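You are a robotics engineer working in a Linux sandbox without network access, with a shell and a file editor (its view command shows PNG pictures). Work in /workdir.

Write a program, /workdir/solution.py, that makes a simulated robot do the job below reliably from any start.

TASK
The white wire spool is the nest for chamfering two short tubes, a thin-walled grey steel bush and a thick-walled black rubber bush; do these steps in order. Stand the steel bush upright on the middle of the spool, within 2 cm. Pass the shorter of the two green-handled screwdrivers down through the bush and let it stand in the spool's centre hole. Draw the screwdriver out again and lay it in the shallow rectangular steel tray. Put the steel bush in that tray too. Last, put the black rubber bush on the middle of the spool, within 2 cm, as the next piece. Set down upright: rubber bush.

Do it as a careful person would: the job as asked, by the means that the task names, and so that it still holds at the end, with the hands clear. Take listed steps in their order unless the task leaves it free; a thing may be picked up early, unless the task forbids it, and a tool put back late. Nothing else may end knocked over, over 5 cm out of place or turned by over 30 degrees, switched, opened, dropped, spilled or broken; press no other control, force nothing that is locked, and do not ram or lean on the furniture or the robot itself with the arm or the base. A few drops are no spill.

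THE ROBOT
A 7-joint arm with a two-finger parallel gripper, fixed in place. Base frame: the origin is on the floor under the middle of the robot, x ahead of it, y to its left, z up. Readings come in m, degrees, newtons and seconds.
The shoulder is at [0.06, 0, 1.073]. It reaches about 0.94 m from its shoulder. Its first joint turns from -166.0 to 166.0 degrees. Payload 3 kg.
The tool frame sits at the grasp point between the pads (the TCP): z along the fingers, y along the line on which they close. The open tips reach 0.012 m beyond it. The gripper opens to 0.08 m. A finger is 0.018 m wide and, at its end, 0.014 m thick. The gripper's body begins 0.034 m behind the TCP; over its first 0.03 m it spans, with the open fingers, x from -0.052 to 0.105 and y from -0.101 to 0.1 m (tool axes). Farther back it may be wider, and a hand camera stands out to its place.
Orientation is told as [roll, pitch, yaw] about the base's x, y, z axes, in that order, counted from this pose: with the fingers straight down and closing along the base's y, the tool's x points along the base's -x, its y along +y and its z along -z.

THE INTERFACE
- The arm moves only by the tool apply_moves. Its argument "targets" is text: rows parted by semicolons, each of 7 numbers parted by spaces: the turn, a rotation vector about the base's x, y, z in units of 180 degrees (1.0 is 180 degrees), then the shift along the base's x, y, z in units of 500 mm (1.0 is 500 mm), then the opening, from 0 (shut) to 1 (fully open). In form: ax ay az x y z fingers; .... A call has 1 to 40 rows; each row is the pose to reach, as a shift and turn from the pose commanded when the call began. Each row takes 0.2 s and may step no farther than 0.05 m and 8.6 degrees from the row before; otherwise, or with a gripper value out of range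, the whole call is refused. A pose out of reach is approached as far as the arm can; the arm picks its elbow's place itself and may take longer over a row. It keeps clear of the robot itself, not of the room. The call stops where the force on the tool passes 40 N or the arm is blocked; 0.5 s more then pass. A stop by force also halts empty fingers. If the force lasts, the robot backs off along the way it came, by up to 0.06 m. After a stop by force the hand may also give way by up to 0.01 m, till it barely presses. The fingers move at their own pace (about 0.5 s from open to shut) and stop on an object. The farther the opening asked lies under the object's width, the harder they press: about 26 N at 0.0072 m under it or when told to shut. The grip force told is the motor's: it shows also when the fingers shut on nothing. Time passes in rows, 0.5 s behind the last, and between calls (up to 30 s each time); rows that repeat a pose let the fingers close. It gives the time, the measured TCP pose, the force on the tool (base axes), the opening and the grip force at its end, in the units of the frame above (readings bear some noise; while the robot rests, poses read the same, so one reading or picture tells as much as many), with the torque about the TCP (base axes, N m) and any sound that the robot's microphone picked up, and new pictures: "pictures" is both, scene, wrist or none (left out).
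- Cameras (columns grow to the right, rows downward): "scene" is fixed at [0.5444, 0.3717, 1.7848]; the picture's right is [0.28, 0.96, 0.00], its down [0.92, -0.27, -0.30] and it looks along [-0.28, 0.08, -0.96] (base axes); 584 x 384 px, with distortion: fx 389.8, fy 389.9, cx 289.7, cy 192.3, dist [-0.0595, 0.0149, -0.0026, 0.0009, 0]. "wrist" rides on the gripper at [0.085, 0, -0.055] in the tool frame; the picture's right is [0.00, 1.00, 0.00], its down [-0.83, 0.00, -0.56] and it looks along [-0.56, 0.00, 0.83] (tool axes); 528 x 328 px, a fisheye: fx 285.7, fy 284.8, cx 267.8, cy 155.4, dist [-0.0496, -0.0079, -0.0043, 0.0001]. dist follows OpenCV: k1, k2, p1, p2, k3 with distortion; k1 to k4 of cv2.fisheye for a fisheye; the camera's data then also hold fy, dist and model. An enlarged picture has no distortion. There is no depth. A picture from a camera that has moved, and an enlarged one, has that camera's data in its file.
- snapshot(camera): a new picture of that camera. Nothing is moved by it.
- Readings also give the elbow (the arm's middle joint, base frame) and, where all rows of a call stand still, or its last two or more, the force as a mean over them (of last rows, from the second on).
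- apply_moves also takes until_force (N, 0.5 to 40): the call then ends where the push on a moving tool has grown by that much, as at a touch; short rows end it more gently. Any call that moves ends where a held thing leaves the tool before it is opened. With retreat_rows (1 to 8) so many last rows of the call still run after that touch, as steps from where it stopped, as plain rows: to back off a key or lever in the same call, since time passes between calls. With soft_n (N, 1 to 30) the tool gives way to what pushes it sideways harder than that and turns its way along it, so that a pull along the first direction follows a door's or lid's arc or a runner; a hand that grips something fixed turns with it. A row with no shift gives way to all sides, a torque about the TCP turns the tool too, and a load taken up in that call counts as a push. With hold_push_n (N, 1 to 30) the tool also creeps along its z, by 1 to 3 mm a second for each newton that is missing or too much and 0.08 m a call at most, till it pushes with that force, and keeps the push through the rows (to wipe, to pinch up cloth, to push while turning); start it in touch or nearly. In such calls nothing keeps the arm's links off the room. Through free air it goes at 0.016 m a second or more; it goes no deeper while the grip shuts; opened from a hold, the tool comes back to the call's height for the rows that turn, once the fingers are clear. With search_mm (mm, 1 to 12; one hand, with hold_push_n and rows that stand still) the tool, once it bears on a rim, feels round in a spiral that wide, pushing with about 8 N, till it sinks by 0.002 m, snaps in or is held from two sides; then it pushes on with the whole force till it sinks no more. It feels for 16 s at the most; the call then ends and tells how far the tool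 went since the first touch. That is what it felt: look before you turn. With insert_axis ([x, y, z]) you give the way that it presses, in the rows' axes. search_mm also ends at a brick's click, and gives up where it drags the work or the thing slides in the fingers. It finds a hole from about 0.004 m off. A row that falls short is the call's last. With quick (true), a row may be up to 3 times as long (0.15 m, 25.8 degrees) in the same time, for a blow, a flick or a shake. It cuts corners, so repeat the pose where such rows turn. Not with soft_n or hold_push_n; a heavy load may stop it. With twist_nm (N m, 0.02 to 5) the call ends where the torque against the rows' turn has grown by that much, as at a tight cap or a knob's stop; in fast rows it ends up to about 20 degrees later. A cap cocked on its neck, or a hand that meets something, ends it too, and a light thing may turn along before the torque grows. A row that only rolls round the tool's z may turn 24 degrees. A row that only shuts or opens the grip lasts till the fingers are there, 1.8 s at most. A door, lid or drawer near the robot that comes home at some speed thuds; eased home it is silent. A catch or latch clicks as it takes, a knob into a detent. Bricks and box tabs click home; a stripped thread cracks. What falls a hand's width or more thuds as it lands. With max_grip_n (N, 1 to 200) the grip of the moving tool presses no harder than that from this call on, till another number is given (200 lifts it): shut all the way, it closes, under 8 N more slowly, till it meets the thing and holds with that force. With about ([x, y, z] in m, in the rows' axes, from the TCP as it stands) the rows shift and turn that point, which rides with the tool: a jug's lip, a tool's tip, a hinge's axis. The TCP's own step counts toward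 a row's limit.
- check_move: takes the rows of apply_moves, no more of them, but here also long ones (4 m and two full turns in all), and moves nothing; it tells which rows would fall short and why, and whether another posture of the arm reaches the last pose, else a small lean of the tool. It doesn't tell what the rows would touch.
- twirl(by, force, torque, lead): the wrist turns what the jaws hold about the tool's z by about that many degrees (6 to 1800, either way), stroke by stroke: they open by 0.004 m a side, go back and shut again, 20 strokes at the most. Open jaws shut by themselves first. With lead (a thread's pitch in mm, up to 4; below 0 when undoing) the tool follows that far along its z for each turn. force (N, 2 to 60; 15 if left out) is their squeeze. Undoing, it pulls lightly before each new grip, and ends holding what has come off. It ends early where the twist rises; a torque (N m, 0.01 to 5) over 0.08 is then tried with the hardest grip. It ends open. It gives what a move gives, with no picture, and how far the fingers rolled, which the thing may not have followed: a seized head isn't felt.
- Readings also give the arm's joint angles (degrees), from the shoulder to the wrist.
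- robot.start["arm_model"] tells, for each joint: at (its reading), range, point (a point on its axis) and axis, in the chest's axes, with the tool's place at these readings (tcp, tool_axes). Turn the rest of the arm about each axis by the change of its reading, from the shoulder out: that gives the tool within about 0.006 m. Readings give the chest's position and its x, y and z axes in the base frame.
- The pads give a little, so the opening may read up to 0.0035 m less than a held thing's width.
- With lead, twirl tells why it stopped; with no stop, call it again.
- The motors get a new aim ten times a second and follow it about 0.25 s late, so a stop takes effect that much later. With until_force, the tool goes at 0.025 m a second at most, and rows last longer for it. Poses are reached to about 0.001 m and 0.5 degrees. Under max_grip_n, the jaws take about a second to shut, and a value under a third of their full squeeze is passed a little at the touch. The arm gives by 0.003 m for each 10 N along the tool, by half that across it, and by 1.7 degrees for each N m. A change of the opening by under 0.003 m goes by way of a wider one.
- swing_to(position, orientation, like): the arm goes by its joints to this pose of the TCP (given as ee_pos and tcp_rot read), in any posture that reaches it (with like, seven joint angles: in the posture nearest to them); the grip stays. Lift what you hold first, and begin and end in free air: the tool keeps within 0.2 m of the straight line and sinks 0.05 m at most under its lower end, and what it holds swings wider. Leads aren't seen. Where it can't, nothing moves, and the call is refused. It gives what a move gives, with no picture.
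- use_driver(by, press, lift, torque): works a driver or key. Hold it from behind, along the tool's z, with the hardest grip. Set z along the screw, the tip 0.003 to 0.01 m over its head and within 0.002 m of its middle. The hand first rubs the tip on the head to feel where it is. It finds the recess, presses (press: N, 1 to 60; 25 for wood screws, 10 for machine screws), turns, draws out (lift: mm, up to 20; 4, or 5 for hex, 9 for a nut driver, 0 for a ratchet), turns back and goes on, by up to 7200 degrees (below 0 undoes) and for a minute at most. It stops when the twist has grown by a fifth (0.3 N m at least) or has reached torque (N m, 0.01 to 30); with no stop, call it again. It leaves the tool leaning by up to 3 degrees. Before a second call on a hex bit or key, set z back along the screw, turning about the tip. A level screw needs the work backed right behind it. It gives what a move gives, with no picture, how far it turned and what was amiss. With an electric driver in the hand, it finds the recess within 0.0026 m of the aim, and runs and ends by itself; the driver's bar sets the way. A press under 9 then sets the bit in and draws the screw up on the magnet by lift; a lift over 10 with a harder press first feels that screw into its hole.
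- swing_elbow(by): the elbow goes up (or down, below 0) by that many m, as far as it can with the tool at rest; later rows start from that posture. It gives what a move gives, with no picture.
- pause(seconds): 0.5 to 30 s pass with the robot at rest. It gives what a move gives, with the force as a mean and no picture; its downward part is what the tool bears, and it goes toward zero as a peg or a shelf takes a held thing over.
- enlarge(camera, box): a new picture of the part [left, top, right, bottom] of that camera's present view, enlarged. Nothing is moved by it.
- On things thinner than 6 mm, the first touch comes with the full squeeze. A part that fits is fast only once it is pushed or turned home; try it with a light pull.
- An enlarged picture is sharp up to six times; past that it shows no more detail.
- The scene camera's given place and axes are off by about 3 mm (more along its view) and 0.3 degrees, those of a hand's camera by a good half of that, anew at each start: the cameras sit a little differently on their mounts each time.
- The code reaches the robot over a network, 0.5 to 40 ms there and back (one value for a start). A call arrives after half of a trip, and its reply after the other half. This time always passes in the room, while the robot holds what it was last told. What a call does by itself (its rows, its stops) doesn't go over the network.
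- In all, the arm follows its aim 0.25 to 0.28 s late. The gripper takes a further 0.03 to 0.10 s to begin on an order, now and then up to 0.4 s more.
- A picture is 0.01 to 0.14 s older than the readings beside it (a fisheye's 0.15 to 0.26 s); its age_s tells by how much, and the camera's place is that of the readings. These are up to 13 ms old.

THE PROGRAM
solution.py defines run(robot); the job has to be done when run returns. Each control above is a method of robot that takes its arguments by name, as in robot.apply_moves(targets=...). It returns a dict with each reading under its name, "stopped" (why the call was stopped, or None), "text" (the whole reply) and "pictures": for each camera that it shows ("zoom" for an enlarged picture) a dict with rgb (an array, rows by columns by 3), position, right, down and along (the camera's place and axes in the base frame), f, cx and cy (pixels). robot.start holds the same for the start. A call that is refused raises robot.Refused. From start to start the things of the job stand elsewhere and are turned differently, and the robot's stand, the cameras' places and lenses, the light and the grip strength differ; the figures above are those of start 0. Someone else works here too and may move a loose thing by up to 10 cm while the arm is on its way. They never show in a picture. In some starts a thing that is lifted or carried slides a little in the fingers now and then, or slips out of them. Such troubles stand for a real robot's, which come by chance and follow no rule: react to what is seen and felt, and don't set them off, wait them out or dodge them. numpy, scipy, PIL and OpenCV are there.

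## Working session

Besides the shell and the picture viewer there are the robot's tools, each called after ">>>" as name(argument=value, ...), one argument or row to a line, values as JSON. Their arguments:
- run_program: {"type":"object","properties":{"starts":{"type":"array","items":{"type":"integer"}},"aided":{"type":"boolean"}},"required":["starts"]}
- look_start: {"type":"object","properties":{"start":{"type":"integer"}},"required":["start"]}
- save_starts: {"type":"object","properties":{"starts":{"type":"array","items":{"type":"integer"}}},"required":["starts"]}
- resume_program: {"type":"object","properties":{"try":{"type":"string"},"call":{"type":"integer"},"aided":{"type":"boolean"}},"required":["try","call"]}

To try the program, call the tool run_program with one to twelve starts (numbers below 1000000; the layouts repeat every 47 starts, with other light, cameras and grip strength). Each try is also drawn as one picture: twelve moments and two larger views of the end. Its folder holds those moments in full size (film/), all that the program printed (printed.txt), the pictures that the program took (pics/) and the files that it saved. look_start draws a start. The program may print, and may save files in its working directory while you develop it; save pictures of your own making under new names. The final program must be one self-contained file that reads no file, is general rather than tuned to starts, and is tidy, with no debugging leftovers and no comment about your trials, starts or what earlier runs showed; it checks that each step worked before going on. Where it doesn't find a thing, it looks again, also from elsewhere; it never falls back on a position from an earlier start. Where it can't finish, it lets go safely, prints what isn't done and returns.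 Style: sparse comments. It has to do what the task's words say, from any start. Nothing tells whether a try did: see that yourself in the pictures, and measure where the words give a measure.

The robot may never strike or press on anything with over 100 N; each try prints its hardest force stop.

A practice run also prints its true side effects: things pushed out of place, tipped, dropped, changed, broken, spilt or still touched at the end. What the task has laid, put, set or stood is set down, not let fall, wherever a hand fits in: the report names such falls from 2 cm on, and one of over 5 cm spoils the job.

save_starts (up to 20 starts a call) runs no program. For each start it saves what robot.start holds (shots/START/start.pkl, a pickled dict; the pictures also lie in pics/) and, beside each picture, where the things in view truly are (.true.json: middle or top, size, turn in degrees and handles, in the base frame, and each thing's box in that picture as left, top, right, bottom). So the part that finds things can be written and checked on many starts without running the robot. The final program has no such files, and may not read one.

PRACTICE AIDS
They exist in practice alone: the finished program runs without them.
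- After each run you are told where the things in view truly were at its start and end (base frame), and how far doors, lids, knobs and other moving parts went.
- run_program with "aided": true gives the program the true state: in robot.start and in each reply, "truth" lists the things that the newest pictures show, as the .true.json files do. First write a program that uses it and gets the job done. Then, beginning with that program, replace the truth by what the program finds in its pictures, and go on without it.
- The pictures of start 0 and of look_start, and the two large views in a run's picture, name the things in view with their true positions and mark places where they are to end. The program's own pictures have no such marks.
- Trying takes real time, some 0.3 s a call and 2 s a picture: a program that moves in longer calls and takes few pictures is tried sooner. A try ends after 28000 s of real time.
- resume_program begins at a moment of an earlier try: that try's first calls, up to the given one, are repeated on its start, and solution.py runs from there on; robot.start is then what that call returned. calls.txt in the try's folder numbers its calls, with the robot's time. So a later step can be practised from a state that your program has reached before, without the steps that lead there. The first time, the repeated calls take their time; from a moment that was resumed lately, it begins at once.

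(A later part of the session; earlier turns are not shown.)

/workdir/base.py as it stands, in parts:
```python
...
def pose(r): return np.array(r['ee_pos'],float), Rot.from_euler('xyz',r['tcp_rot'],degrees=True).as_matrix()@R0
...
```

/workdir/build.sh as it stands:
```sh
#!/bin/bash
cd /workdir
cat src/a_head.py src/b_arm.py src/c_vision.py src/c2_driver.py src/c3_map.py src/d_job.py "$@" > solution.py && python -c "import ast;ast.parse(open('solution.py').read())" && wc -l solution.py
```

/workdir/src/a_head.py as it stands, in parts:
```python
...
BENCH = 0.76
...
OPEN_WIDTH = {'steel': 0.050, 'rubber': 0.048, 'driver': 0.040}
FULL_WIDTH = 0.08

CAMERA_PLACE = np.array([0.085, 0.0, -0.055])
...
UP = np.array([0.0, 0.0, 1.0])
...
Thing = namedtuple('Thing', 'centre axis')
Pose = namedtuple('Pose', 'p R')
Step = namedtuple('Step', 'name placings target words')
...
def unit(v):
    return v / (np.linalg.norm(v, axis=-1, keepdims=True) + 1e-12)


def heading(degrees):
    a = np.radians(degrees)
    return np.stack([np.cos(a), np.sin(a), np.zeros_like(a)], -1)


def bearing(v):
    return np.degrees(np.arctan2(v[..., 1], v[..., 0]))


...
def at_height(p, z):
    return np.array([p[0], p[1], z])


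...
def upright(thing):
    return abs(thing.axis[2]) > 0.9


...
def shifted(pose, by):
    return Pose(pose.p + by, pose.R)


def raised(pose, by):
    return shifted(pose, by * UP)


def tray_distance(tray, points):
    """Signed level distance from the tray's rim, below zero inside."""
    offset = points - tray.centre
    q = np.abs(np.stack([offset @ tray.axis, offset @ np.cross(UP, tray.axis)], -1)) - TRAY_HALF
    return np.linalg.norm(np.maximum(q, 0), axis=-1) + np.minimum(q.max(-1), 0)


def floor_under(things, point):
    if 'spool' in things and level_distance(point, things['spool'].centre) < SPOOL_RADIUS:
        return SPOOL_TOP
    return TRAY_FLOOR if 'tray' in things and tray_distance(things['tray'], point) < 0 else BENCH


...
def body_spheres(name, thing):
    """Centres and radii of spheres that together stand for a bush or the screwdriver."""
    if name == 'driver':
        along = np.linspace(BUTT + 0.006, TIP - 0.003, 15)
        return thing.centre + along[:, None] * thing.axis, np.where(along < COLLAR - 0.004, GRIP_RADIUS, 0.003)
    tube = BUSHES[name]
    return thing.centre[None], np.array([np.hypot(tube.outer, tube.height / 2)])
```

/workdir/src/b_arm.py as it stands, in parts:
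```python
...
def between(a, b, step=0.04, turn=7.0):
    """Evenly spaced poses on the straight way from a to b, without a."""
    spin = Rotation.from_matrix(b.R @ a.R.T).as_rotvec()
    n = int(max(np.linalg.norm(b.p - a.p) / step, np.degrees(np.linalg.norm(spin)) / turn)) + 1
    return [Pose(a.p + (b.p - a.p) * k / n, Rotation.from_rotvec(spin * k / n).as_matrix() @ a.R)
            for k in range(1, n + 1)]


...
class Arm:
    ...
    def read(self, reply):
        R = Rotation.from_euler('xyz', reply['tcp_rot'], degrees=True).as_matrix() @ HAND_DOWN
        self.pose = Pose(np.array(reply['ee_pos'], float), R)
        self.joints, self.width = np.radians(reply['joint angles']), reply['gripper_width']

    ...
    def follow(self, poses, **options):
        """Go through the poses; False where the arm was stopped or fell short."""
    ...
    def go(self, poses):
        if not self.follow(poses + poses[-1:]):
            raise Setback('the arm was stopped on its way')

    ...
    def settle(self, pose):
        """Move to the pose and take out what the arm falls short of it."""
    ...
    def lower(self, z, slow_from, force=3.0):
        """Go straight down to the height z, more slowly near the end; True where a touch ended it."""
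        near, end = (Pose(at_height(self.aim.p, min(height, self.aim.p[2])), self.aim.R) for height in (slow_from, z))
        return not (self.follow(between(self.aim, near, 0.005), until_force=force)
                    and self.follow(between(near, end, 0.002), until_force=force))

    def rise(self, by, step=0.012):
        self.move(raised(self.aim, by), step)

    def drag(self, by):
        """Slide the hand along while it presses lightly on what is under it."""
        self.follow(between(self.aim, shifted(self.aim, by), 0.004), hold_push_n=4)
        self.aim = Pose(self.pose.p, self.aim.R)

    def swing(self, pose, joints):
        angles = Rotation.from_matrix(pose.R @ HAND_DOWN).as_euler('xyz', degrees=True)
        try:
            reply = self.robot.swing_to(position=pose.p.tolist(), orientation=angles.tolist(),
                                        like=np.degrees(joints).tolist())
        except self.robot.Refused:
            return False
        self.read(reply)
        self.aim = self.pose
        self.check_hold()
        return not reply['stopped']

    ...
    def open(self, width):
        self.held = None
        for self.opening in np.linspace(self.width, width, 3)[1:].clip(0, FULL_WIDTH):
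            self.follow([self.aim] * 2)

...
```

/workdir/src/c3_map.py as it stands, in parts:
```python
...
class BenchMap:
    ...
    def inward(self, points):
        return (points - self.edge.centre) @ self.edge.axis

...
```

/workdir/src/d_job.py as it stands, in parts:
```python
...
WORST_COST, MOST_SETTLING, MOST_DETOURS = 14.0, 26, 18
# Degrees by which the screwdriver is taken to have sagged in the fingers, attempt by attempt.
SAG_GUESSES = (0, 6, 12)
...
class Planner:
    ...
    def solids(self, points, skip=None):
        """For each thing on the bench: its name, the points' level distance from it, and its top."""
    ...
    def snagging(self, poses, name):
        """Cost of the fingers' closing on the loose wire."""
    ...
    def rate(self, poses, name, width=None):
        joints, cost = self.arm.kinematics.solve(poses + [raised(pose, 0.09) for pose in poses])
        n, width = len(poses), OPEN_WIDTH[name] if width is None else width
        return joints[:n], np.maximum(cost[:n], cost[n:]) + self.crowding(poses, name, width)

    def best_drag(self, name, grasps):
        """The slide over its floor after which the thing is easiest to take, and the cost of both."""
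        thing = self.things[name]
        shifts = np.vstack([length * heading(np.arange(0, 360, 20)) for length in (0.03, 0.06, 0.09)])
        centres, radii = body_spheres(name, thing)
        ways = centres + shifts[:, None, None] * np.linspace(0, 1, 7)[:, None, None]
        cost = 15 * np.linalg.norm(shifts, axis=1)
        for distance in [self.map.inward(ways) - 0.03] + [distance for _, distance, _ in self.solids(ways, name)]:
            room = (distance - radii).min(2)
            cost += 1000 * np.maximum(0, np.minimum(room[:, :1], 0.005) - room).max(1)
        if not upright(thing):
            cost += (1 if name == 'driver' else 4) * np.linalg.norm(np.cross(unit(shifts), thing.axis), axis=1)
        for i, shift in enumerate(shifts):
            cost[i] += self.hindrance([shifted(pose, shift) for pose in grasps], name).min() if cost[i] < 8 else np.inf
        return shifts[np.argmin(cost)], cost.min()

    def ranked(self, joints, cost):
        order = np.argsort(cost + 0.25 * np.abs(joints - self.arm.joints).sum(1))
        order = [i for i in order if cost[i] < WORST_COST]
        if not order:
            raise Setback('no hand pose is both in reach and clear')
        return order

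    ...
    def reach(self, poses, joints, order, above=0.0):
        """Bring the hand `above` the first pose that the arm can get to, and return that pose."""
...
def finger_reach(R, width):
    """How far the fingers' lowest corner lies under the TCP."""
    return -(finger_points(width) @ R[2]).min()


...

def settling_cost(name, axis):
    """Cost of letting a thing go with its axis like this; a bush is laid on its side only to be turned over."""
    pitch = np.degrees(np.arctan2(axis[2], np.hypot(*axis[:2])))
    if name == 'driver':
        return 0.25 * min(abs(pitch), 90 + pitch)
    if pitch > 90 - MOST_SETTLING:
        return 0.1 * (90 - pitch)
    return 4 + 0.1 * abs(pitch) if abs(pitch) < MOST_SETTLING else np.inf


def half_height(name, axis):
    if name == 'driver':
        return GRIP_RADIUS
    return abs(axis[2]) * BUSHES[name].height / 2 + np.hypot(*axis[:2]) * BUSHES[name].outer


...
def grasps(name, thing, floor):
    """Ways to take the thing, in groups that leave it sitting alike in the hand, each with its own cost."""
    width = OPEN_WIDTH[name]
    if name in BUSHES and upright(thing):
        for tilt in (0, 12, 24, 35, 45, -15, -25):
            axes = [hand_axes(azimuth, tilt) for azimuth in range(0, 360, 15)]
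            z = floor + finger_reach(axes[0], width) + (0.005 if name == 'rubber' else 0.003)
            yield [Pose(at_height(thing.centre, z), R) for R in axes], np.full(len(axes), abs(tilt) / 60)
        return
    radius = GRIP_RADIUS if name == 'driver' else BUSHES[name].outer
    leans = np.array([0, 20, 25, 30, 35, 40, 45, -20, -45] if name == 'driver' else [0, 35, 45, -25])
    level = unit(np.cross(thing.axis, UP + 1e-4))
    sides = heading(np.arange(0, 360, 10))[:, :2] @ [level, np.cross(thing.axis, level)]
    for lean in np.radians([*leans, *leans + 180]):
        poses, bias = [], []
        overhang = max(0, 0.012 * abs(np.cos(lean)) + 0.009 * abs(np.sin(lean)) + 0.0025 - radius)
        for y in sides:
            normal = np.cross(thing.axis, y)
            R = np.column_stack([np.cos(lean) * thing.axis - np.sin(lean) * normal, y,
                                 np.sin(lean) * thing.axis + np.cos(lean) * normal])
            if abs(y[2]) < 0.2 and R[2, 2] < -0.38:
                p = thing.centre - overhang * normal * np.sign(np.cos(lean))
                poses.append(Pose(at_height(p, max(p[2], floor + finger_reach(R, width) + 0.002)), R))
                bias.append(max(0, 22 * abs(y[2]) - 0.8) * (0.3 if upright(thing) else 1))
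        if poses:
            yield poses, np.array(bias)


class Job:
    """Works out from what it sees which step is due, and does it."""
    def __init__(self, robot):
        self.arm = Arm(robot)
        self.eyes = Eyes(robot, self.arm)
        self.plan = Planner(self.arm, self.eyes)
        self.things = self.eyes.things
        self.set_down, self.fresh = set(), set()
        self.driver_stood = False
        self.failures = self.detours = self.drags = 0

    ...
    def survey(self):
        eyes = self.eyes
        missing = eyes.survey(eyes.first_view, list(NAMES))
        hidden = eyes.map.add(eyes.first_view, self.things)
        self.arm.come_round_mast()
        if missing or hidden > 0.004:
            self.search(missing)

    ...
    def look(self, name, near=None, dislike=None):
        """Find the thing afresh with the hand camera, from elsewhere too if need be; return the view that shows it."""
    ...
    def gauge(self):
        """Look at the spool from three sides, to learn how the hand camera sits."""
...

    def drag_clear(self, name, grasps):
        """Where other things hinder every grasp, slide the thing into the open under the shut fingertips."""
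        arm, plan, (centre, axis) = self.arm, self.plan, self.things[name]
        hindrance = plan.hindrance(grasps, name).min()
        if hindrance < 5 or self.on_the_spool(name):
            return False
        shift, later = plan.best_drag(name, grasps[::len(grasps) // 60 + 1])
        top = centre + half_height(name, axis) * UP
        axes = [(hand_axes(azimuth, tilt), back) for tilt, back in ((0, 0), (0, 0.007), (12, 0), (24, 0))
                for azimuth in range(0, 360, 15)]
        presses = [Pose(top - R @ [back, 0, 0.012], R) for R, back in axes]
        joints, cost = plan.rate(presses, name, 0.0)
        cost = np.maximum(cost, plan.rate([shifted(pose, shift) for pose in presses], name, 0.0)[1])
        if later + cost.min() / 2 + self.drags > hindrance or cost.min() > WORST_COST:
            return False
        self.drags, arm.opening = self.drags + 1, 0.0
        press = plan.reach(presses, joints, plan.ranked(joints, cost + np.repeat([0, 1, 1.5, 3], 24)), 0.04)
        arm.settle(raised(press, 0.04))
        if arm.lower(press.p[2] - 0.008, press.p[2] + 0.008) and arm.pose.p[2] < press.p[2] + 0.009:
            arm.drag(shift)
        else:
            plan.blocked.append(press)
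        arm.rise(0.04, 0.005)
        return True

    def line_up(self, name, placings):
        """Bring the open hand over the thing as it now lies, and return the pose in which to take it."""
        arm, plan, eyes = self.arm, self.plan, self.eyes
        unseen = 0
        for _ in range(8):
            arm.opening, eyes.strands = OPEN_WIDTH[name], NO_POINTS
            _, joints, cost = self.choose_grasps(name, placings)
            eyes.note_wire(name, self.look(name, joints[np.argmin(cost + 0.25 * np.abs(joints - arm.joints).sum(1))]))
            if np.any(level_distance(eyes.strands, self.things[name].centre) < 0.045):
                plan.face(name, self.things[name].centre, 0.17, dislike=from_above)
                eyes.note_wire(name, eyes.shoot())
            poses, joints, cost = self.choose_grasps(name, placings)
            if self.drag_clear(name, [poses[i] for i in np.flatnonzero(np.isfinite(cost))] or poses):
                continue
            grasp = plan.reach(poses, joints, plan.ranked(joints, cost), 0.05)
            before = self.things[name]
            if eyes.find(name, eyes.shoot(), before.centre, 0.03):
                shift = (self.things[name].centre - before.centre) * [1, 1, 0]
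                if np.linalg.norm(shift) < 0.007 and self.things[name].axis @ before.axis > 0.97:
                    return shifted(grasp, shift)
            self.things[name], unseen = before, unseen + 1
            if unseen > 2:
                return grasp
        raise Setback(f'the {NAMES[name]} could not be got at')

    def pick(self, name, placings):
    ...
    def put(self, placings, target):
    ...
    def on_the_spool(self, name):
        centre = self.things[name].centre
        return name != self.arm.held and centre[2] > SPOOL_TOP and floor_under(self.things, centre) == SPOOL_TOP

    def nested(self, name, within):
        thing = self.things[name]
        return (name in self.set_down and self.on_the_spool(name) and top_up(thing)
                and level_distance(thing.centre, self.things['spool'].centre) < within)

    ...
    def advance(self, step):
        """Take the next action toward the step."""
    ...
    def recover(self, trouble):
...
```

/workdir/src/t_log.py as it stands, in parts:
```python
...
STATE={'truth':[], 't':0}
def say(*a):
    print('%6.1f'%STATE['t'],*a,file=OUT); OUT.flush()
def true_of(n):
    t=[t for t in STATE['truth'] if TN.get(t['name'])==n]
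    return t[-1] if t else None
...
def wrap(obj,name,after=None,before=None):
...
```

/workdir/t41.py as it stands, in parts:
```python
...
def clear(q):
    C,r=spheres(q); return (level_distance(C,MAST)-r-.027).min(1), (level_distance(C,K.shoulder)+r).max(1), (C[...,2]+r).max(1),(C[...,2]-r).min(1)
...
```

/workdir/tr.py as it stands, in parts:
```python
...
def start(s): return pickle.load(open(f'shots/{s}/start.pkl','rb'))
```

```bash
cd /workdir && cat src/t_slip.py src/t_log.py lg.sh tidy.py; grep -l "" runs/*/printed.txt | wc -l; grep -l "drag" runs/*/log.txt 2>/dev/null
```

```text
# ---- development: carry the rubber bush to and fro, and record how it lands when it slips ----
EV=[]
def inject(robot,J):
    _follow=Arm.follow; _apply=robot.apply_moves; last={}
    def apply_moves(**k):
        r=_apply(**k); last.update(r=r); return r
    robot.apply_moves=apply_moves
    hist=[]
    def follow(s,poses,**o):
        for first in range(0,len(poses),24):
            part=poses[first:first+24]; t0=STATE['t']; p0=s.pose; held=s.held
            try: ok=_follow(s,part,**o)
            except Slip:
                r=last['r']
                EV.append(dict(kind='slip',name=held,t0=t0,t1=r['t'],start=tuple(p0),poses=[tuple(x) for x in part],end=tuple(s.pose),stopped=r['stopped'],text=r['text'],in_hand=tuple(s.in_hand),opts=o,hist=hist[-3:]))
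                say('SLIPTEXT',r['stopped'],'|',r['text'][-300:].replace('\n',' ')); raise
            hist.append(dict(t0=t0,t1=STATE['t'],start=tuple(p0),poses=[tuple(x) for x in part],held=held))
            if not ok: return False
        return True
    Arm.follow=follow
    def looked(r,s,n,*a,**k):
        if n=='rubber': EV.append(dict(kind='look',t=STATE['t'],est=tuple(s.things[n]),true=true_of(n),spool=tuple(s.things['spool'].centre)))
    wrap(Job,'look',looked)
    wrap(Arm,'grip',lambda r,s,n,th:EV.append(dict(kind='grip',t=STATE['t'],est=tuple(th),true=true_of(n),pose=tuple(s.pose),in_hand=tuple(s.in_hand),w=s.width)))
    wrap(Job,'let_go',lambda r,s:EV.append(dict(kind='let_go',t=STATE['t'],est=tuple(s.things['rubber']))))
    def work(s):
        s.survey(); s.gauge(); home=s.things['rubber'].centre.copy(); trouble=None; T0=time.time(); dry=0; goal=None
        rng=np.random.default_rng(1); spot=[home]; bench=s.eyes.map
        C=at_height(s.arm.kinematics.shoulder,BENCH)+box_points((-.8,.8),(-.8,.8),(0,0),.02)[::2]
        room=np.minimum(bench.inward(C)-.03,bench.read(bench.to_used,C)+.02)
        for o,dist,_ in s.plan.solids(C,'rubber'): room=np.minimum(room,tray_distance(s.things['tray'],C) if o=='tray' else dist-.02*(o=='spool'))
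        far=level_distance(C,s.arm.kinematics.shoulder); C=C[(room>.06)&(far<.76)&(far>.35)]
        def choose():
            here=s.things['rubber'].centre; d=level_distance(C,here); way=here+(C-here)[:,None]*np.linspace(0,1,8)[:,None]
            clear=level_distance(way,s.things['spool'].centre).min(1)
            spot[0]=C[np.argmin(abs(d-.25)*4+rng.random(len(C))*.5+10*np.maximum(0,.14-clear))]
        def at_home(name,in_hand):
            if not can_stand(name,in_hand,BENCH): return [],0.0
            return [resting_pose(name,in_hand,spot[0],BENCH,a) for a in range(0,360,15)],0.0
        try:
            while time.time()-T0<3600 and dry<13:
                try:
                    if trouble:
                        l,trouble=trouble,None; s.recover(l)
                    if not s.arm.held:
                        r=s.things['rubber']
                        if upright(r): s.things['rubber']=Thing(r.centre,UP)
                        goal=at_home if upright(r) else s.on_spool; choose()
                        s.detours=0; s.pick('rubber',goal); dry+=1
                    elif s.rate_places('rubber',s.arm.in_hand,goal)[2].min()>=WORST_COST or s.failures>2: s.put(s.on_bench,None)
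                    else: s.put(goal,'spool' if goal==s.on_spool else None)
                except (Setback,robot.Refused) as e:
                    if isinstance(e,Slip): dry=0
                    if s.failures>9: break
                    trouble=e
                pickle.dump(EV,open('ev.pkl','wb'))
        finally: pickle.dump(EV,open('ev.pkl','wb'))
    Job.work=work
    import builtins
    globals()['print']=lambda *a,**k:builtins.print(*a,**{'file':OUT,**k})


# ---- development logging (not part of the final program) ----
import pickle, time, traceback
LOG=[]; OUT=open('log.txt','w')
TN={'winding wire spool':'spool','parts tray':'tray','steel bush':'steel','hard rubber bush':'rubber','short screwdriver':'driver'}
STATE={'truth':[], 't':0}
def say(*a):
    print('%6.1f'%STATE['t'],*a,file=OUT); OUT.flush()
def true_of(n):
    t=[t for t in STATE['truth'] if TN.get(t['name'])==n]
    return t[-1] if t else None
def err(n,th):
    t=true_of(n)
    if t is None or th is None: return None
    c=np.array(t.get('centre',t.get('top')),float); m=th.centre+(.0385*th.axis if n=='driver' else 0)
    d=(m-c)*1e3
    return (d[:2] if n in('spool','tray') else d).round(1),'tilt',t.get('tilt'),t.get('foot_top_z')
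def wrap(obj,name,after=None,before=None):
    f=getattr(obj,name) if not isinstance(obj,dict) else obj[name]
    def g(*a,**k):
        if before: before(*a,**k)
        r=f(*a,**k)
        if after: after(r,*a,**k)
        return r
    g.__name__=name
    if isinstance(obj,dict): obj[name]=g
    else: setattr(obj,name,g)
_run=run
def nm(x): return getattr(x,'__name__',x)
def run(robot):
    np.set_printoptions(precision=3,suppress=True,linewidth=200)
    if 'scene' not in (robot.start.get('pictures') or {}): robot.start['pictures']=robot.snapshot(camera='scene')['pictures']
    T0=time.time(); STATE['truth']=robot.start.get('truth',[]); J={}
    def moved(r,**k):
        STATE['t']=r['t']
        if r['stopped']: say('   STOP',r['stopped'][:50],r['ee_pos'],r['force'],r['gripper_width'])
    wrap(robot,'apply_moves',moved); wrap(robot,'swing_to',lambda r,**k:say('   SWING',r['stopped']))
    wrap(robot,'check_move',lambda r,**k:'short' in r['text'] and say('   CHECK',r['text'][:230].replace('\n',' ')))
    def shot(r,camera,box=None):
        if r.get('truth') is not None and not box: STATE['truth']=r['truth']
        j=J['job']; a=j.arm; c=dict(list(r['pictures'].values())[0]); c['rgb']=cv2.imencode('.png',c['rgb'])[1]
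        LOG.append(dict(mount=j.eyes.mount_error.copy(),camera=camera,zoom=bool(box),cam=c,truth=STATE['truth'],p=a.pose.p,R=a.pose.R,joints=a.joints,width=a.width,held=a.held,in_hand=tuple(a.in_hand) if a.held else None,things={k:tuple(v) for k,v in j.things.items()}))
    wrap(robot,'snapshot',shot); wrap(robot,'enlarge',shot)
    wrap(Job,'__init__',lambda r,s,rb:J.update(job=s))
    wrap(Eyes,'find',lambda r,s,n,v,c,h:say('  find',n,'#%d'%(len(LOG)-1),r,s.things[n].centre if r else '',s.things[n].axis.round(2) if r and n!='spool' else '',*(err(n,s.things[n]) or ['-']) if r else ''))
    wrap(Eyes,'survey',lambda r,s,v,n:say('  survey',n,'missing',r,[(k,err(k,s.things[k])[0]) for k in n if k in s.things and true_of(k)]))
    wrap(Eyes,'still_there',lambda r,s,n,v:say('  still',n,r))
    def gripped(r,s,v):
        a=s.arm; e=err(a.held,to_room(a.pose,a.in_hand))
        say('  inhand',a.held,'#%d'%(len(LOG)-1),'w %.4f'%a.width,a.in_hand.centre*1e3,'ang %.1f'%np.degrees(np.arctan2(a.in_hand.axis[2],a.in_hand.axis[0])),'toolerr',(a.pose.R.T@e[0],*e[1:]) if e else None)
    wrap(Eyes,'check_grip',gripped)
    G=globals()
    wrap(G,'best_bush',lambda r,v,p,f:(LOG and LOG[-1].setdefault('spots',[]).append((p,f)),say('    bush #%d'%(len(LOG)-1),'%.2f'%r[0],r[1],'up' if upright(r[2]) else 'lying',r[2].centre)))
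    wrap(G,'top_shows',lambda r,*a:say('    topshows %.2f'%r))
    wrap(G,'collar_place',lambda r,*a:say('    collar',r and round(r*1e3,1)))
    wrap(Eyes,'learn_mount',lambda r,s,x:say('  mount',r,s.mount_error*1e3,[p[:2] for p,_,_ in x]))
    wrap(Eyes,'note_wire',lambda r,s,n,v:len(s.strands) and say('  wire #%d'%(len(LOG)-1),len(s.strands)))
    wrap(Planner,'best_drag',lambda r,s,n,g:say('  best_drag',r,'hindrance %.1f'%s.hindrance(g,n).min()))
    wrap(Arm,'swing',lambda r,s,*a:say('  swing',r,s.pose.p,np.degrees(s.joints).round()))
    wrap(Arm,'drag',lambda r,s,b:say('  DRAG',b,s.pose.p))
    wrap(G,'lying_driver',lambda r,*a:say('    lying %.2f'%r[0],r[1].centre))
    wrap(G,'standing_driver',lambda r,*a:r[0]>.2 and say('    standing %.2f'%r[0],r[1].centre,r[1].axis))
    wrap(G,'leaning_driver',lambda r,*a:say('    leaning %.2f'%r[0],r[1].centre,r[1].axis))
    for f in ('find_spool','find_tray'): wrap(G,f,lambda r,*a,f=f:say('    '+f,['%.2f'%x[0] for x in r[:3]]))
    for m in ('pick','put','stand_driver','look','search','recover','let_go','leave'):
        wrap(Job,m,before=lambda s,*a,m=m,**k:say(m,*[nm(x) for x in a if not isinstance(x,np.ndarray)],'(%.0fs)'%(time.time()-T0)))
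    wrap(Job,'choose_grasps',lambda r,s,n,p:say('  grasp cost %.2f'%r[2].min()))
    wrap(Arm,'lower',lambda r,s,z,*a:say('  lower',r,'%.1f mm above end'%((s.pose.p[2]-z)*1e3)))
    wrap(Arm,'grip',lambda r,s,*a:say('  grip %.4f'%s.width,s.in_hand.centre*1e3,s.in_hand.axis))
    _work=Job.work
    def work(s):
        try: _work(s)
        except Exception: say(traceback.format_exc()); raise
    Job.work=work
    if 'inject' in G: inject(robot,J)
    try: _run(robot)
    except Exception: say(traceback.format_exc()); raise
    finally:
        say('end (%.0fs)'%(time.time()-T0)); pickle.dump(LOG,open('log.pkl','wb'))
#!/bin/bash
grep -h -v -E "topshows 0.[3-9]|find_spool|find_tray|grasp cost|  bush #|   lying|still |handle_ends|^ *[0-9.]+ look " runs/$1/log.txt | sed -E 's/array\(//g; s/ +/ /g; s/\[0. 0. 1.\]//; s/stopped in row/row/; s/the force on the tool changed b?y?/force/' | cut -c1-170
import ast,re,collections
s=open('solution.py').read(); t=ast.parse(s)
print('long lines',[i+1 for i,l in enumerate(s.split('\n')) if len(l)>120])
names=collections.Counter(re.findall(r'[A-Za-z_]\w*',s))
defs=[n.name for n in ast.walk(t) if isinstance(n,(ast.FunctionDef,ast.ClassDef))]
defs+=[x.id for n in t.body if isinstance(n,ast.Assign) for tg in n.targets for x in ast.walk(tg) if isinstance(x,ast.Name)]
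print('unused',[d for d in defs if names[d]<2])
for f in ast.walk(t):
    if isinstance(f,ast.FunctionDef):
        st={n.id for n in ast.walk(f) if isinstance(n,ast.Name) and isinstance(n.ctx,ast.Store)}|{a.arg for a in f.args.args}
        ld={n.id for n in ast.walk(f) if isinstance(n,ast.Name) and isinstance(n.ctx,ast.Load)}
        u=[x for x in st-ld if not x.startswith('_') and x!='self']
        if u: print(f.name,u)
print('dev words',re.findall(r'truth|pickle|imwrite|debug',s))
95
runs/011_start30/log.txt
runs/011_start6/log.txt
runs/012_start11/log.txt
runs/012_start25/log.txt
runs/012_start45/log.txt
runs/012_start6/log.txt
runs/018_start34/log.txt
runs/018_start35/log.txt
runs/021_start288/log.txt
runs/026_start285/log.txt
runs/026_start313/log.txt
runs/027_start34/log.txt
runs/028_start34/log.txt
runs/029_start288/log.txt
runs/029_start30/log.txt
runs/029_start6/log.txt
```

```bash
cd /workdir && for f in $(grep -l "drag" runs/*/log.txt); do echo "== $f"; grep -E -B3 -A12 "DRAG" $f | grep -E "DRAG|STOP|best_drag|find (rubber|steel|driver)" | sed -E 's/ +/ /g' | cut -c1-170; done | head -150
```

```text
== runs/011_start30/log.txt
 73.3 best_drag (array([0.015, 0.026, 0. ]), np.float64(0.7051900330481473)) hindrance 7.0
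 87.6 STOP stopped in row 8: the force on the tool changed by [0.265, 0.7069, 0.7917] [0.1, 0.7, 0.3] 0.0
 89.7 DRAG [0.015 0.026 0. ] [0.279 0.733 0.792]
 99.3 find driver #15 True [0.277 0.725 0.77 ] [-0.706 -0.709 0. ] [-0.5 0.2 0. ] tilt 0 [0.76, 0.78]
 109.2 find driver #17 True [0.276 0.725 0.77 ] [-0.705 -0.709 0. ] [-1.4 -0.4 0. ] tilt 0 [0.76, 0.78]
 148.2 best_drag (array([0.03, 0. , 0. ]), np.float64(0.45581260961747566)) hindrance 7.0
 159.7 STOP stopped in row 6: the force on the tool changed by [0.2771, 0.651, 0.7934] [-0.4, -0.2, 0.6] 0.0
 161.9 DRAG [0.03 0. 0. ] [0.306 0.651 0.792]
 168.1 find driver #22 True [0.303 0.651 0.77 ] [ 1. -0.001 0. ] [0.1 0.9 0. ] tilt 0 [0.76, 0.78]
 174.5 find driver #24 True [0.304 0.65 0.77 ] [1. 0.003 0. ] [1.1 0.2 0. ] tilt 0 [0.76, 0.78]
== runs/011_start6/log.txt
 27.2 best_drag (array([-0.023, 0.019, 0. ]), np.float64(0.4712447630000428)) hindrance 7.0
 39.3 STOP stopped in row 6: the force on the tool changed by [0.3012, 0.5517, 0.7936] [-1.0, 0.7, 0.7] 0.0001
 41.4 DRAG [-0.023 0.019 0. ] [0.279 0.572 0.792]
 46.1 find steel #11 True [0.29 0.566 0.77 ] [0. 0. 1.] [-0.4 1.1 0. ] tilt 0 [0.76, 0.78]
 49.5 best_drag (array([0.015, 0.026, 0. ]), np.float64(0.49800479865815905)) hindrance 7.0
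 61.8 STOP stopped in row 7: the force on the tool changed by [0.2906, 0.5656, 0.7922] [0.2, 0.5, 0.0] 0.0
 63.9 DRAG [0.015 0.026 0. ] [0.306 0.591 0.792]
 68.4 find steel #14 True [0.303 0.588 0.77 ] [0. 0. 1.] [-0.2 0.3 0. ] tilt 0 [0.76, 0.78]
 71.8 best_drag (array([-0.023, 0.019, 0. ]), np.float64(0.44999999999999996)) hindrance 7.0
 82.9 STOP stopped in row 6: the force on the tool changed by [0.303, 0.5888, 0.7922] [0.9, -0.8, 0.5] 0.0
 85.0 DRAG [-0.023 0.019 0. ] [0.28 0.608 0.792]
 89.7 find steel #17 True [0.286 0.604 0.77 ] [0. 0. 1.] [-0.4 0.2 0. ] tilt 0 [0.76, 0.78]
 96.7 find steel #19 True [0.286 0.605 0.77 ] [0. 0. 1.] [-0.2 0.6 0. ] tilt 0 [0.76, 0.78]
 106.9 STOP stopped in row 6: the held thing left the tool; th [0.2866, 0.6043, 0.8151] [0.9, -0.5, -0.1] 0.0
== runs/012_start11/log.txt
 73.5 best_drag (array([-0.03, 0. , 0. ]), np.float64(1.092662367525078)) hindrance 12.8
 85.6 STOP stopped in row 7: the force on the tool changed by [0.4073, 0.6122, 0.7918] [-0.3, -0.4, 0.9] 0.0001
 87.8 DRAG [-0.03 0. 0. ] [0.378 0.613 0.792]
 93.5 find driver #17 True [0.379 0.614 0.77 ] [ 0.82 -0.572 0. ] [-1.4 -0.3 0. ] tilt 0 [0.76, 0.78]
 96.0 find driver #18 True [0.38 0.613 0.77 ] [ 0.823 -0.568 0. ] [-0.4 -1. 0. ] tilt 0 [0.76, 0.78]
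== runs/012_start25/log.txt
 67.1 best_drag (array([ 0.046, -0.039, 0. ]), np.float64(1.2997830764311638)) hindrance 5.1
 84.4 STOP stopped in row 7: the force on the tool changed by [0.2962, 0.4404, 0.7918] [-0.5, 0.1, 0.6] 0.0
 87.9 DRAG [ 0.046 -0.039 0. ] [0.344 0.402 0.792]
 100.6 find driver #12 True [0.34 0.404 0.77 ] [ 0.448 -0.894 0. ] [0.3 0.1 0. ] tilt 0 [0.76, 0.78]
 107.0 find driver #13 True [0.34 0.404 0.77 ] [ 0.444 -0.896 0. ] [ 0.3 -0.1 0. ] tilt 0 [0.76, 0.78]
 127.8 STOP stopped in row 10: the force on the tool changed b [0.5255, 0.2841, 0.7775] [0.6, -0.5, 1.2] 0.0189
== runs/012_start45/log.txt
 70.9 best_drag (array([-0.03, 0. , 0. ]), np.float64(0.5283057181419734)) hindrance 7.0
 82.7 STOP stopped in row 7: the force on the tool changed by [-0.0005, 0.7445, 0.7919] [0.5, -0.3, 1.2] 0.0002
 84.8 DRAG [-0.03 0. 0. ] [-0.03 0.745 0.792]
 90.5 find driver #14 True [-0.026 0.744 0.77 ] [-0.997 -0.083 0. ] [1.5 0.2 0. ] tilt 0 [0.76, 0.78]
 95.2 find driver #16 True [-0.027 0.744 0.77 ] [-0.997 -0.081 0. ] [1. 0.4 0. ] tilt 0 [0.76, 0.78]
== runs/012_start6/log.txt
 27.7 best_drag (array([-0.023, 0.019, 0. ]), np.float64(0.4712447630000428)) hindrance 7.0
 38.9 STOP stopped in row 7: the force on the tool changed by [0.3018, 0.5521, 0.7933] [-0.2, -0.4, 1.7] 0.0001
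 41.1 DRAG [-0.023 0.019 0. ] [0.28 0.571 0.792]
 45.8 find steel #11 True [0.29 0.565 0.77 ] [0. 0. 1.] [-0.6 0.7 0. ] tilt 0 [0.76, 0.78]
 49.4 best_drag (array([-0.015, 0.026, 0. ]), np.float64(0.45138246879817456)) hindrance 7.0
 62.7 STOP stopped in row 7: the force on the tool changed by [0.2923, 0.565, 0.7922] [-1.2, 0.2, 1.1] 0.0001
 64.8 DRAG [-0.015 0.026 0. ] [0.277 0.59 0.792]
 69.3 find steel #14 True [0.277 0.588 0.77 ] [0. 0. 1.] [-0.4 1.1 0. ] tilt 0 [0.76, 0.78]
 76.4 find steel #16 True [0.277 0.588 0.77 ] [0. 0. 1.] [-0. 1.3 0. ] tilt 0 [0.76, 0.78]
== runs/018_start34/log.txt
 317.0 best_drag (array([-0.015, 0.026, 0. ]), np.float64(0.4500000000000002)) hindrance 12.7
 329.2 STOP stopped in row 7: the force on the tool changed by [0.4255, 0.5437, 0.7977] [-0.1, 0.4, 0.4] 0.0
 331.4 DRAG [-0.015 0.026 0. ] [0.411 0.571 0.806]
 341.8 find rubber #61 True [0.423 0.547 0.773] [ 0.5 -0.87 -0. ] [-1.5 0.5 0. ] tilt 90 [0.753, 0.792]
 345.2 best_drag (array([-0.015, 0.026, 0. ]), np.float64(0.4500000000000002)) hindrance 7.7
 356.9 STOP stopped in row 8: the force on the tool changed by [0.4236, 0.5482, 0.7979] [-1.0, -1.3, 0.0] 0.0
 359.0 DRAG [-0.015 0.026 0. ] [0.409 0.574 0.801]
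 363.4 find rubber #64 True [0.41 0.571 0.773] [0. 0. 1.] [-1.5 -0.1 0. ] tilt 180 [0.76, 0.786]
 370.5 find rubber #66 True [0.411 0.571 0.773] [0. 0. 1.] [-1.1 -0.3 0. ] tilt 180 [0.76, 0.786]
== runs/018_start35/log.txt
 61.0 best_drag (array([0.03, 0. , 0. ]), np.float64(0.5712458931099367)) hindrance 7.4
 73.8 STOP stopped in row 7: the force on the tool changed by [0.5625, 0.3519, 0.8034] [0.2, 0.6, 0.7] 0.0003
 75.9 DRAG [0.03 0. 0. ] [0.593 0.352 0.803]
 80.5 find steel #16 True [0.591 0.353 0.776] [-1. -0.02 -0. ] [ 0.2 -0.9 0.7] tilt 90 [0.753, 0.798]
 88.2 find steel #18 True [0.59 0.353 0.776] [-1. -0.03 -0. ] [-1. -1.1 0.7] tilt 90 [0.753, 0.798]
== runs/021_start288/log.txt
 32.3 best_drag (array([-0.023, 0.019, 0. ]), np.float64(0.4678895749922529)) hindrance 7.0
 43.4 STOP stopped in row 5: the force on the tool changed by [0.3047, 0.5516, 0.7937] [0.9, 0.0, 0.7] 0.0
 45.6 DRAG [-0.023 0.019 0. ] [0.281 0.571 0.792]
 50.2 find steel #10 True [0.295 0.563 0.77 ] [0. 0. 1.] [1.3 0.1 0. ] tilt 0 [0.76, 0.78]
 53.8 best_drag (array([-0.023, 0.019, 0. ]), np.float64(0.45166666666666655)) hindrance 7.0
 65.9 STOP stopped in row 5: the force on the tool changed by [0.2949, 0.5631, 0.7938] [-0.2, 0.2, 1.1] 0.0
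 68.0 DRAG [-0.023 0.019 0. ] [0.272 0.583 0.792]
 72.7 find steel #13 True [0.285 0.574 0.77 ] [0. 0. 1.] [ 1.3 -0.2 0. ] tilt 0 [0.76, 0.78]
 76.3 best_drag (array([-0.015, 0.026, 0. ]), np.float64(0.45166666666666655)) hindrance 7.0
 89.8 STOP stopped in row 7: the force on the tool changed by [0.2871, 0.5748, 0.7922] [-0.6, 0.1, 0.8] 0.0
 91.9 DRAG [-0.015 0.026 0. ] [0.271 0.601 0.792]
 96.6 find steel #16 True [0.274 0.594 0.77 ] [0. 0. 1.] [ 1.3 -0.8 0. ] tilt 0 [0.76, 0.78]
 103.8 find steel #18 True [0.275 0.594 0.77 ] [0. 0. 1.] [ 1.5 -0.8 0. ] tilt 0 [0.76, 0.78]
== runs/026_start285/log.txt
1285.3 best_drag (array([-0.045, 0.078, 0. ]), np.float64(3.1921817814149476)) hindrance 12.7
1297.1 STOP stopped in row 8: the force on the tool changed by [0.6916, -0.0364, 0.7981] [0.6, -0.1, 0.2] 0.0
1302.2 DRAG [-0.045 0.078 0. ] [0.646 0.042 0.78 ]
1307.5 find rubber #304 True [ 0.69 -0.03 0.773] [-0.09 1. 0. ] [0.3 0.2 0. ] tilt 90 [0.76, 0.786]
1310.2 find rubber #306 True [ 0.691 -0.03 0.773] [-0.09 1. 0. ] [0.7 0. 0. ] tilt 90 [0.76, 0.786]
1310.2 best_drag (array([ 0.005, -0.03 , 0. ]), np.float64(2.6399120798062827)) hindrance 9.7
1322.0 STOP stopped in row 7: the force on the tool changed by [0.6903, -0.0303, 0.798] [-1.0, -0.5, 0.2] 0.0
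1324.2 DRAG [ 0.005 -0.03 0. ] [ 0.696 -0.059 0.8 ]
1336.7 find rubber #308 True [ 0.694 -0.042 0.773] [-0.12 0.99 0. ] [ 0.1 -1.1 0. ] tilt 90 [0.76, 0.786]
1338.9 best_drag (array([ 0.005, -0.03 , 0. ]), np.float64(2.674351711838079)) hindrance 12.9
1352.2 STOP stopped in row 7: the force on the tool changed by [0.6937, -0.0421, 0.798] [-0.1, 0.4, 0.7] 0.0
1354.3 DRAG [ 0.005 -0.03 0. ] [ 0.7 -0.072 0.802]
1363.7 find rubber #312 True [ 0.695 -0.047 0.773] [-0.16 0.99 0. ] [ 0.1 -1.1 0. ] tilt 90 [0.76, 0.786]
1366.4 best_drag (array([-0.045, 0.078, 0. ]), np.float64(2.9402765089437124)) hindrance 13.0
1381.0 STOP stopped in row 8: the force on the tool changed by [0.6948, -0.0469, 0.798] [-0.2, -0.4, -0.6] 0.0
1386.2 DRAG [-0.045 0.078 0. ] [0.65 0.031 0.779]
1392.3 find rubber #316 True [ 0.692 -0.035 0.773] [-0.17 0.98 0. ] [0.3 0.7 0. ] tilt 90 [0.76, 0.786]
1394.9 find rubber #318 True [ 0.693 -0.036 0.773] [-0.17 0.98 0. ] [ 0.5 -0.1 0. ] tilt 90 [0.76, 0.786]
1394.9 best_drag (array([ 0.005, -0.03 , 0. ]), np.float64(1.822672375617869)) hindrance 7.2
1405.5 STOP stopped in row 8: the force on the tool changed by [0.6944, -0.0364, 0.798] [-0.3, 0.5, 0.7] 0.0002
1407.7 DRAG [ 0.005 -0.03 0. ] [ 0.699 -0.066 0.799]
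1412.8 find rubber #321 True [ 0.693 -0.041 0.773] [-0.19 0.98 0. ] [ 0.3 -0.7 0. ] tilt 90 [0.76, 0.786]
1421.3 best_drag (array([ 0.005, -0.03 , 0. ]), np.float64(1.7907203928321025)) hindrance 18.2
1438.7 STOP stopped in row 8: the force on the tool changed by [0.6932, -0.0406, 0.798] [-0.3, 0.6, 0.2] 0.0002
1440.5 STOP stopped in row 7: the force on the tool passed its [0.6958, -0.06, 0.798] [-0.3, 0.3, 0.3] 0.0002
1440.5 DRAG [ 0.005 -0.03 0. ] [ 0.696 -0.06 0.798]
1447.5 find rubber #325 True [ 0.695 -0.05 0.773] [-0.19 0.98 0. ] [-0. -1. 0.] tilt 90 [0.76, 0.786]
1450.2 best_drag (array([ 0.005, -0.03 , 0. ]), np.float64(2.7425110863450017)) hindrance 9.9
1464.5 STOP stopped in row 8: the force on the tool changed by [0.6952, -0.0505, 0.798] [-0.6, -0.7, 0.3] 0.0
1466.7 DRAG [ 0.005 -0.03 0. ] [ 0.7 -0.079 0.8 ]
1480.0 find rubber #329 True [ 0.698 -0.062 0.773] [-0.21 0.98 0. ] [-0.2 -1.4 0. ] tilt 90 [0.76, 0.786]
1482.1 best_drag (array([-0.069, 0.058, 0. ]), np.float64(3.8717987532743083)) hindrance 6.4
1489.9 find rubber #331 True [ 0.698 -0.061 0.773] [-0.19 0.98 0. ] [-0.4 0.2 0. ] tilt 90 [0.76, 0.786]
== runs/026_start313/log.txt
1627.5 best_drag (array([-0.045, -0.078, 0. ]), np.float64(1.41980962574836)) hindrance 84.5
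1640.4 STOP stopped in row 5: the force on the tool changed by [0.367, 0.4602, 0.8025] [-1.0, -0.6, -0.4] 0.0
1645.5 DRAG [-0.045 -0.078 0. ] [0.322 0.382 0.785]
1653.3 find rubber #365 True [0.354 0.435 0.773] [-0. -0. -1.] [-1.4 -0.4 0. ] tilt 0 [0.76, 0.786]
1655.8 find rubber #367 True [0.354 0.436 0.773] [-0. -0. -1.] [-1.2 0.6 0. ] tilt 0 [0.76, 0.786]
1663.2 find rubber #368 True [0.354 0.435 0.773] [-0. -0. -1.] [-0.8 0.4 0. ] tilt 0 [0.76, 0.786]
== runs/027_start34/log.txt
 521.6 best_drag (array([0.03, 0. , 0. ]), np.float64(1.0066924038217053)) hindrance 15.4
 536.8 STOP stopped in row 2: the force on the tool changed by [0.2732, 0.5856, 0.8269] [-1.9, -2.5, 6.3] 0.0002
 539.0 DRAG [0.03 0. 0. ] [0.304 0.585 0.819]
 552.1 find rubber #122 True [0.277 0.587 0.773] [-0.99 -0.12 -0. ] [ 0.3 -0.1 -2. ] tilt 98 [0.753, 0.796]
 556.0 best_drag (array([0.03, 0. , 0. ]), np.float64(0.9374773736043407)) hindrance 5.9
 565.9 STOP stopped in row 2: the force on the tool changed by [0.2779, 0.5871, 0.8067] [1.1, 0.4, 0.1] 0.0004
 568.0 DRAG [0.03 0. 0. ] [0.308 0.587 0.797]
 572.8 find rubber #128 True [0.277 0.587 0.773] [-1. -0.07 -0. ] [ 0.5 -0.1 -2. ] tilt 98 [0.753, 0.796]
 576.4 best_drag (array([0.03, 0. , 0. ]), np.float64(0.7290258949672004)) hindrance 16.3
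 584.7 STOP stopped in row 4: the force on the tool changed by [0.2772, 0.5869, 0.8093] [0.5, -0.1, 0.7] 0.0
 586.8 DRAG [0.03 0. 0. ] [0.307 0.587 0.797]
 592.5 find rubber #135 True [0.277 0.587 0.773] [-0.99 -0.1 -0. ] [ 1.1 -0.3 -2. ] tilt 98 [0.753, 0.796]
 592.5 best_drag (array([0.03, 0. , 0. ]), np.float64(0.8681138530566768)) hindrance 7.7
 601.8 STOP stopped in row 3: the force on the tool changed by [0.2763, 0.5865, 0.8201] [0.3, 0.3, 0.0] 0.0001
 604.0 DRAG [0.03 0. 0. ] [0.308 0.586 0.808]
 608.8 find rubber #140 True [0.277 0.587 0.773] [-1. -0.05 -0. ] [ 0.9 -0.1 -2. ] tilt 98 [0.753, 0.796]
 612.7 best_drag (array([0.03, 0. , 0. ]), np.float64(0.6593438249647972)) hindrance 12.3
 624.1 STOP stopped in row 2: the force on the tool changed by [0.2764, 0.5873, 0.8267] [-1.1, -1.8, 1.5] 0.0001
 626.2 DRAG [0.03 0. 0. ] [0.306 0.587 0.816]
 631.8 find rubber #147 True [0.277 0.587 0.773] [-1. -0.09 -0. ] [ 1.1 -0.1 -2. ] tilt 98 [0.753, 0.796]
 631.8 best_drag (array([0.03, 0. , 0. ]), np.float64(0.7986229709790118)) hindrance 9.1
 646.6 STOP stopped in row 6: the force on the tool changed by [0.2776, 0.5877, 0.8011] [0.5, 0.4, 0.2] 0.0001
 648.8 DRAG [0.03 0. 0. ] [0.308 0.588 0.796]
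```

```bash
cd /workdir && python - <<'EOF'
import re
p='src/d_job.py'; s=open(p).read()
old=s[s.index("    def best_drag(self, name, grasps):"):s.index("    def ranked(self")]
new='''    def best_shift(self, name, grasps, rolling):
        """The shift over its floor after which the thing is easiest to take, and the cost of both."""
        thing = self.things[name]
        shifts = np.vstack([length * heading(np.arange(0, 360, 20)) for length in (0.03, 0.06, 0.09)])
        centres, radii = body_spheres(name, thing)
        ways = centres + shifts[:, None, None] * np.linspace(0, 1, 7)[:, None, None]
        cost = 15 * np.linalg.norm(shifts, axis=1)
        for distance in [self.map.inward(ways) - 0.03] + [distance for _, distance, _ in self.solids(ways, name)]:
            room = (distance - radii).min(2)
            cost += 1000 * np.maximum(0, np.minimum(room[:, :1], 0.005) - room).max(1)
        if rolling:
            cost += (1 if name == 'driver' else 4) * np.linalg.norm(np.cross(unit(shifts), thing.axis), axis=1)
        for i, shift in enumerate(shifts):
            cost[i] += self.hindrance([shifted(pose, shift) for pose in grasps], name).min() if cost[i] < 8 else np.inf
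        return shifts[np.argmin(cost)], cost.min()

    def rate_along(self, poses, shift, name, width):
        ratings = [self.rate([shifted(pose, part * shift) for pose in poses], name, width) for part in (0, 0.5, 1)]
        return ratings[0][0], np.max([cost for _, cost in ratings], 0)

'''
s=s.replace(old,new)
old=s[s.index("    def drag_clear(self, name, grasps):"):s.index("    def line_up(self")]
new='''    def pinch_clear(self, name, grasps, worth):
        """Pinch the lying bush at whatever angle there is room for, and lay it down again in the open."""
        arm, plan, centre = self.arm, self.plan, self.things[name].centre
        shift, later = plan.best_shift(name, grasps, False)
        low = at_height(centre, floor_under(self.things, centre) + 0.003)
        pinches = [Pose(low + finger_reach(R, PINCH_WIDTH) * UP, R) for tilt in STANDING_TILTS
                   for R in (hand_axes(azimuth, tilt) for azimuth in range(0, 360, 15))]
        joints, cost = plan.rate_along(pinches, shift, name, PINCH_WIDTH)
        cost += plan.snagging(pinches, name)
        if later + cost.min() / 2 > worth or cost.min() > WORST_COST:
            return False
        arm.opening = PINCH_WIDTH
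        pinch = plan.reach(pinches, joints, plan.ranked(joints, cost), 0.05)
        arm.settle(raised(pinch, 0.05))
        if arm.lower(pinch.p[2], pinch.p[2] + 0.004, 4.0) and arm.pose.p[2] > pinch.p[2] + 0.003:
            plan.blocked.append(pinch)
        else:
            arm.relocate(shift)
        return True

    def drag_clear(self, name, grasps, worth):
        """Slide the thing into the open under the shut fingertips."""
        arm, plan, thing = self.arm, self.plan, self.things[name]
        shift, later = plan.best_shift(name, grasps, not upright(thing))
        top = thing.centre + half_height(name, thing.axis) * UP
        axes = [(hand_axes(azimuth, tilt), back) for tilt, back in ((0, 0), (0, 0.007), (12, 0), (24, 0))
                for azimuth in range(0, 360, 15)]
        presses = [Pose(top - R @ [back, 0, 0.012], R) for R, back in axes]
        joints, cost = plan.rate_along(presses, shift, name, 0.0)
        if later + cost.min() / 2 > worth or cost.min() > WORST_COST:
            return False
        arm.opening = 0.0
        press = plan.reach(presses, joints, plan.ranked(joints, cost + np.repeat([0, 1, 1.5, 3], 24)), 0.04)
        arm.settle(raised(press, 0.04))
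        if arm.lower(press.p[2] - 0.008, press.p[2] + 0.008) and arm.pose.p[2] < press.p[2] + 0.009:
            arm.drag(shift)
        else:
            plan.blocked.append(press)
        return True

    def bring_clear(self, name, grasps):
        """Where other things hinder every grasp, move the thing first; True if that was tried."""
        hindrance = self.plan.hindrance(grasps, name).min()
        if hindrance < 5 or self.on_the_spool(name):
            return False
        # Rubber tips over rather than slide.
        ways = [self.pinch_clear] * (name == 'rubber' and not upright(self.things[name])) + [self.drag_clear]
        if not any(way(name, grasps[::len(grasps) // 60 + 1], hindrance - self.shifts) for way in ways):
            return False
        self.shifts += 1
        self.arm.rise(0.04, 0.005)
        return True

'''
s=s.replace(old,new)
s=s.replace("if self.drag_clear(name, [poses[i] for","if self.bring_clear(name, [poses[i] for")
s=s.replace("self.failures = self.detours = self.drags = 0","self.failures = self.detours = self.shifts = 0")
s=s.replace("        for tilt in (0, 12, 24, 35, 45, -15, -25):\n","        for tilt in STANDING_TILTS:\n")
s=s.replace("STANDING_TILTS","GRASP_TILTS")
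s=s.replace("# Degrees by which the screwdriver","GRASP_TILTS = (0, 12, 24, 35, 45, -15, -25)\n# Degrees by which the screwdriver")
open(p,'w').write(s)

p='src/a_head.py'; s=open(p).read()
s=s.replace("FULL_WIDTH = 0.08\n","PINCH_WIDTH, FULL_WIDTH = 0.052, 0.08\n")
open(p,'w').write(s)

p='src/b_arm.py'; s=open(p).read()
s=s.replace('''    def swing(self, pose, joints):''','''    def relocate(self, by):
        """Shut the fingers on what is between them, take it along just over its floor, and let go."""
        start, width, self.opening = self.aim, self.opening, 0.0
        self.follow([start] * 4)
        lifted = raised(start, 0.006)
        self.follow(between(start, lifted, 0.003) + between(lifted, shifted(lifted, by), 0.005), until_force=8.0)
        self.lower(start.p[2], self.aim.p[2])
        self.open(width)

    def swing(self, pose, joints):''')
open(p,'w').write(s)

p='src/t_log.py'; s=open(p).read()
s=s.replace("wrap(Planner,'best_drag',lambda r,s,n,g:say('  best_drag',r,","wrap(Arm,'relocate',lambda r,s,b:say('  RELOCATE',b,s.pose.p))\n    wrap(Planner,'best_shift',lambda r,s,n,g,ro:say('  best_drag',r,ro,")
open(p,'w').write(s)
EOF
cat > src/t_tight.py <<'EOF'


# ---- development: lay the rubber bush against the spool at several angles, and let the job take it from there ----
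def inject(robot,J):
    import builtins
    G=globals()
    G['print']=lambda *a,**k:builtins.print(*a,**{'file':OUT,**k})
    def nest(s):
        trouble=None
        for _ in range(30):
            try:
                if trouble:
                    l,trouble=trouble,None; s.recover(l)
                if s.nested('rubber',.01): return True
                s.advance(Step('rubber',s.on_spool,'spool',''))
            except (Setback,robot.Refused) as e:
                if s.failures>9: return False
                trouble=e
    def lay(s):
        cs=G['can_stand']; sc=G['settling_cost']
        G['can_stand']=lambda *a:False
        G['settling_cost']=lambda n,ax:0.0 if abs(ax[2])<.45 else np.inf
        try:
            for _ in range(5):
                if not s.arm.held and not upright(s.things['rubber']) and not s.on_the_spool('rubber'): return
                try:
                    if not s.arm.held: s.pick('rubber',s.on_bench)
                    s.put(s.on_bench,None)
                except Setback as e: s.recover(e)
        finally: G['can_stand']=cs; G['settling_cost']=sc
    def tuck(s,d,skew,rng):
        arm,plan=s.arm,s.plan; s.look('rubber'); th=s.things['rubber']; sp=s.things['spool'].centre; opts=[]
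        for phi in range(0,360,20):
            spot=at_height(sp+d*heading(phi),th.centre[2])
            if s.eyes.map.inward(spot)<.05 or tray_distance(s.things['tray'],spot)<.04: continue
            for end in (90,-90):
              for tilt in (24,35):
                turn=bearing(th.axis)-(phi+end+skew)
                R1=hand_axes(phi+180,tilt); R0=hand_axes(phi+180+turn,tilt); z=BENCH+finger_reach(R0,.052)+.003
                opts.append((Pose(at_height(th.centre,z),R0),Pose(at_height(spot,z),R1)))
        j0,c0=plan.rate([a for a,b in opts],'rubber',.052); j1,c1=plan.rate([b for a,b in opts],'rubber',.052)
        i=int(np.argmin(c0+c1+rng.random(len(opts))*1.5)); say('TUCK',d,skew,'cost %.1f %.1f'%(c0[i],c1[i]))
        arm.opening=.052; a=plan.reach([opts[i][0]],j0[[i]],[0],.05); arm.settle(raised(a,.05)); arm.lower(a.p[2],a.p[2]+.004,4.)
        arm.opening=0.; arm.follow([arm.aim]*4); say('  pinched %.4f'%arm.width); arm.rise(.05); s.things['rubber']=Thing(at_height(opts[i][1].p,.773),opts[i][1].R@a.R.T@th.axis)
        b=plan.reach([opts[i][1]],j1[[i]],[0],.08); arm.settle(raised(b,.06)); arm.lower(b.p[2]-.002,b.p[2]+.006); arm.open(.048); arm.rise(.07)
    def work(s):
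        s.survey(); s.gauge(); rng=np.random.default_rng(int(s.things['spool'].centre[0]*1e4)%1000+7); T0=time.time()
        cases=[(.075,45),(.086,30),(.074,0),(.078,-35),(.075,65)]
        for k in rng.permutation(len(cases))[:3]:
            d,skew=cases[k]
            try:
                lay(s); tuck(s,d,skew,rng)
            except Setback as e:
                say('SETUP FAILED',e); s.recover(e); continue
            s.shifts=s.detours=s.failures=0; s.set_down.clear(); s.fresh.clear(); t0=STATE['t']
            say('CASE',d,skew); ok=nest(s); t=true_of('rubber')
            builtins.print('case',d,skew,'nested',ok,'in %.0f s'%(STATE['t']-t0),'shifts',s.shifts,'detours',s.detours,'tilt',t and t.get('tilt'))
    Job.work=work
EOF
./build.sh src/t_log.py src/t_tight.py && git diff --no-index --stat old/src_040 src | tail -8
```

```text
2087 solution.pybash: git: command not found
```

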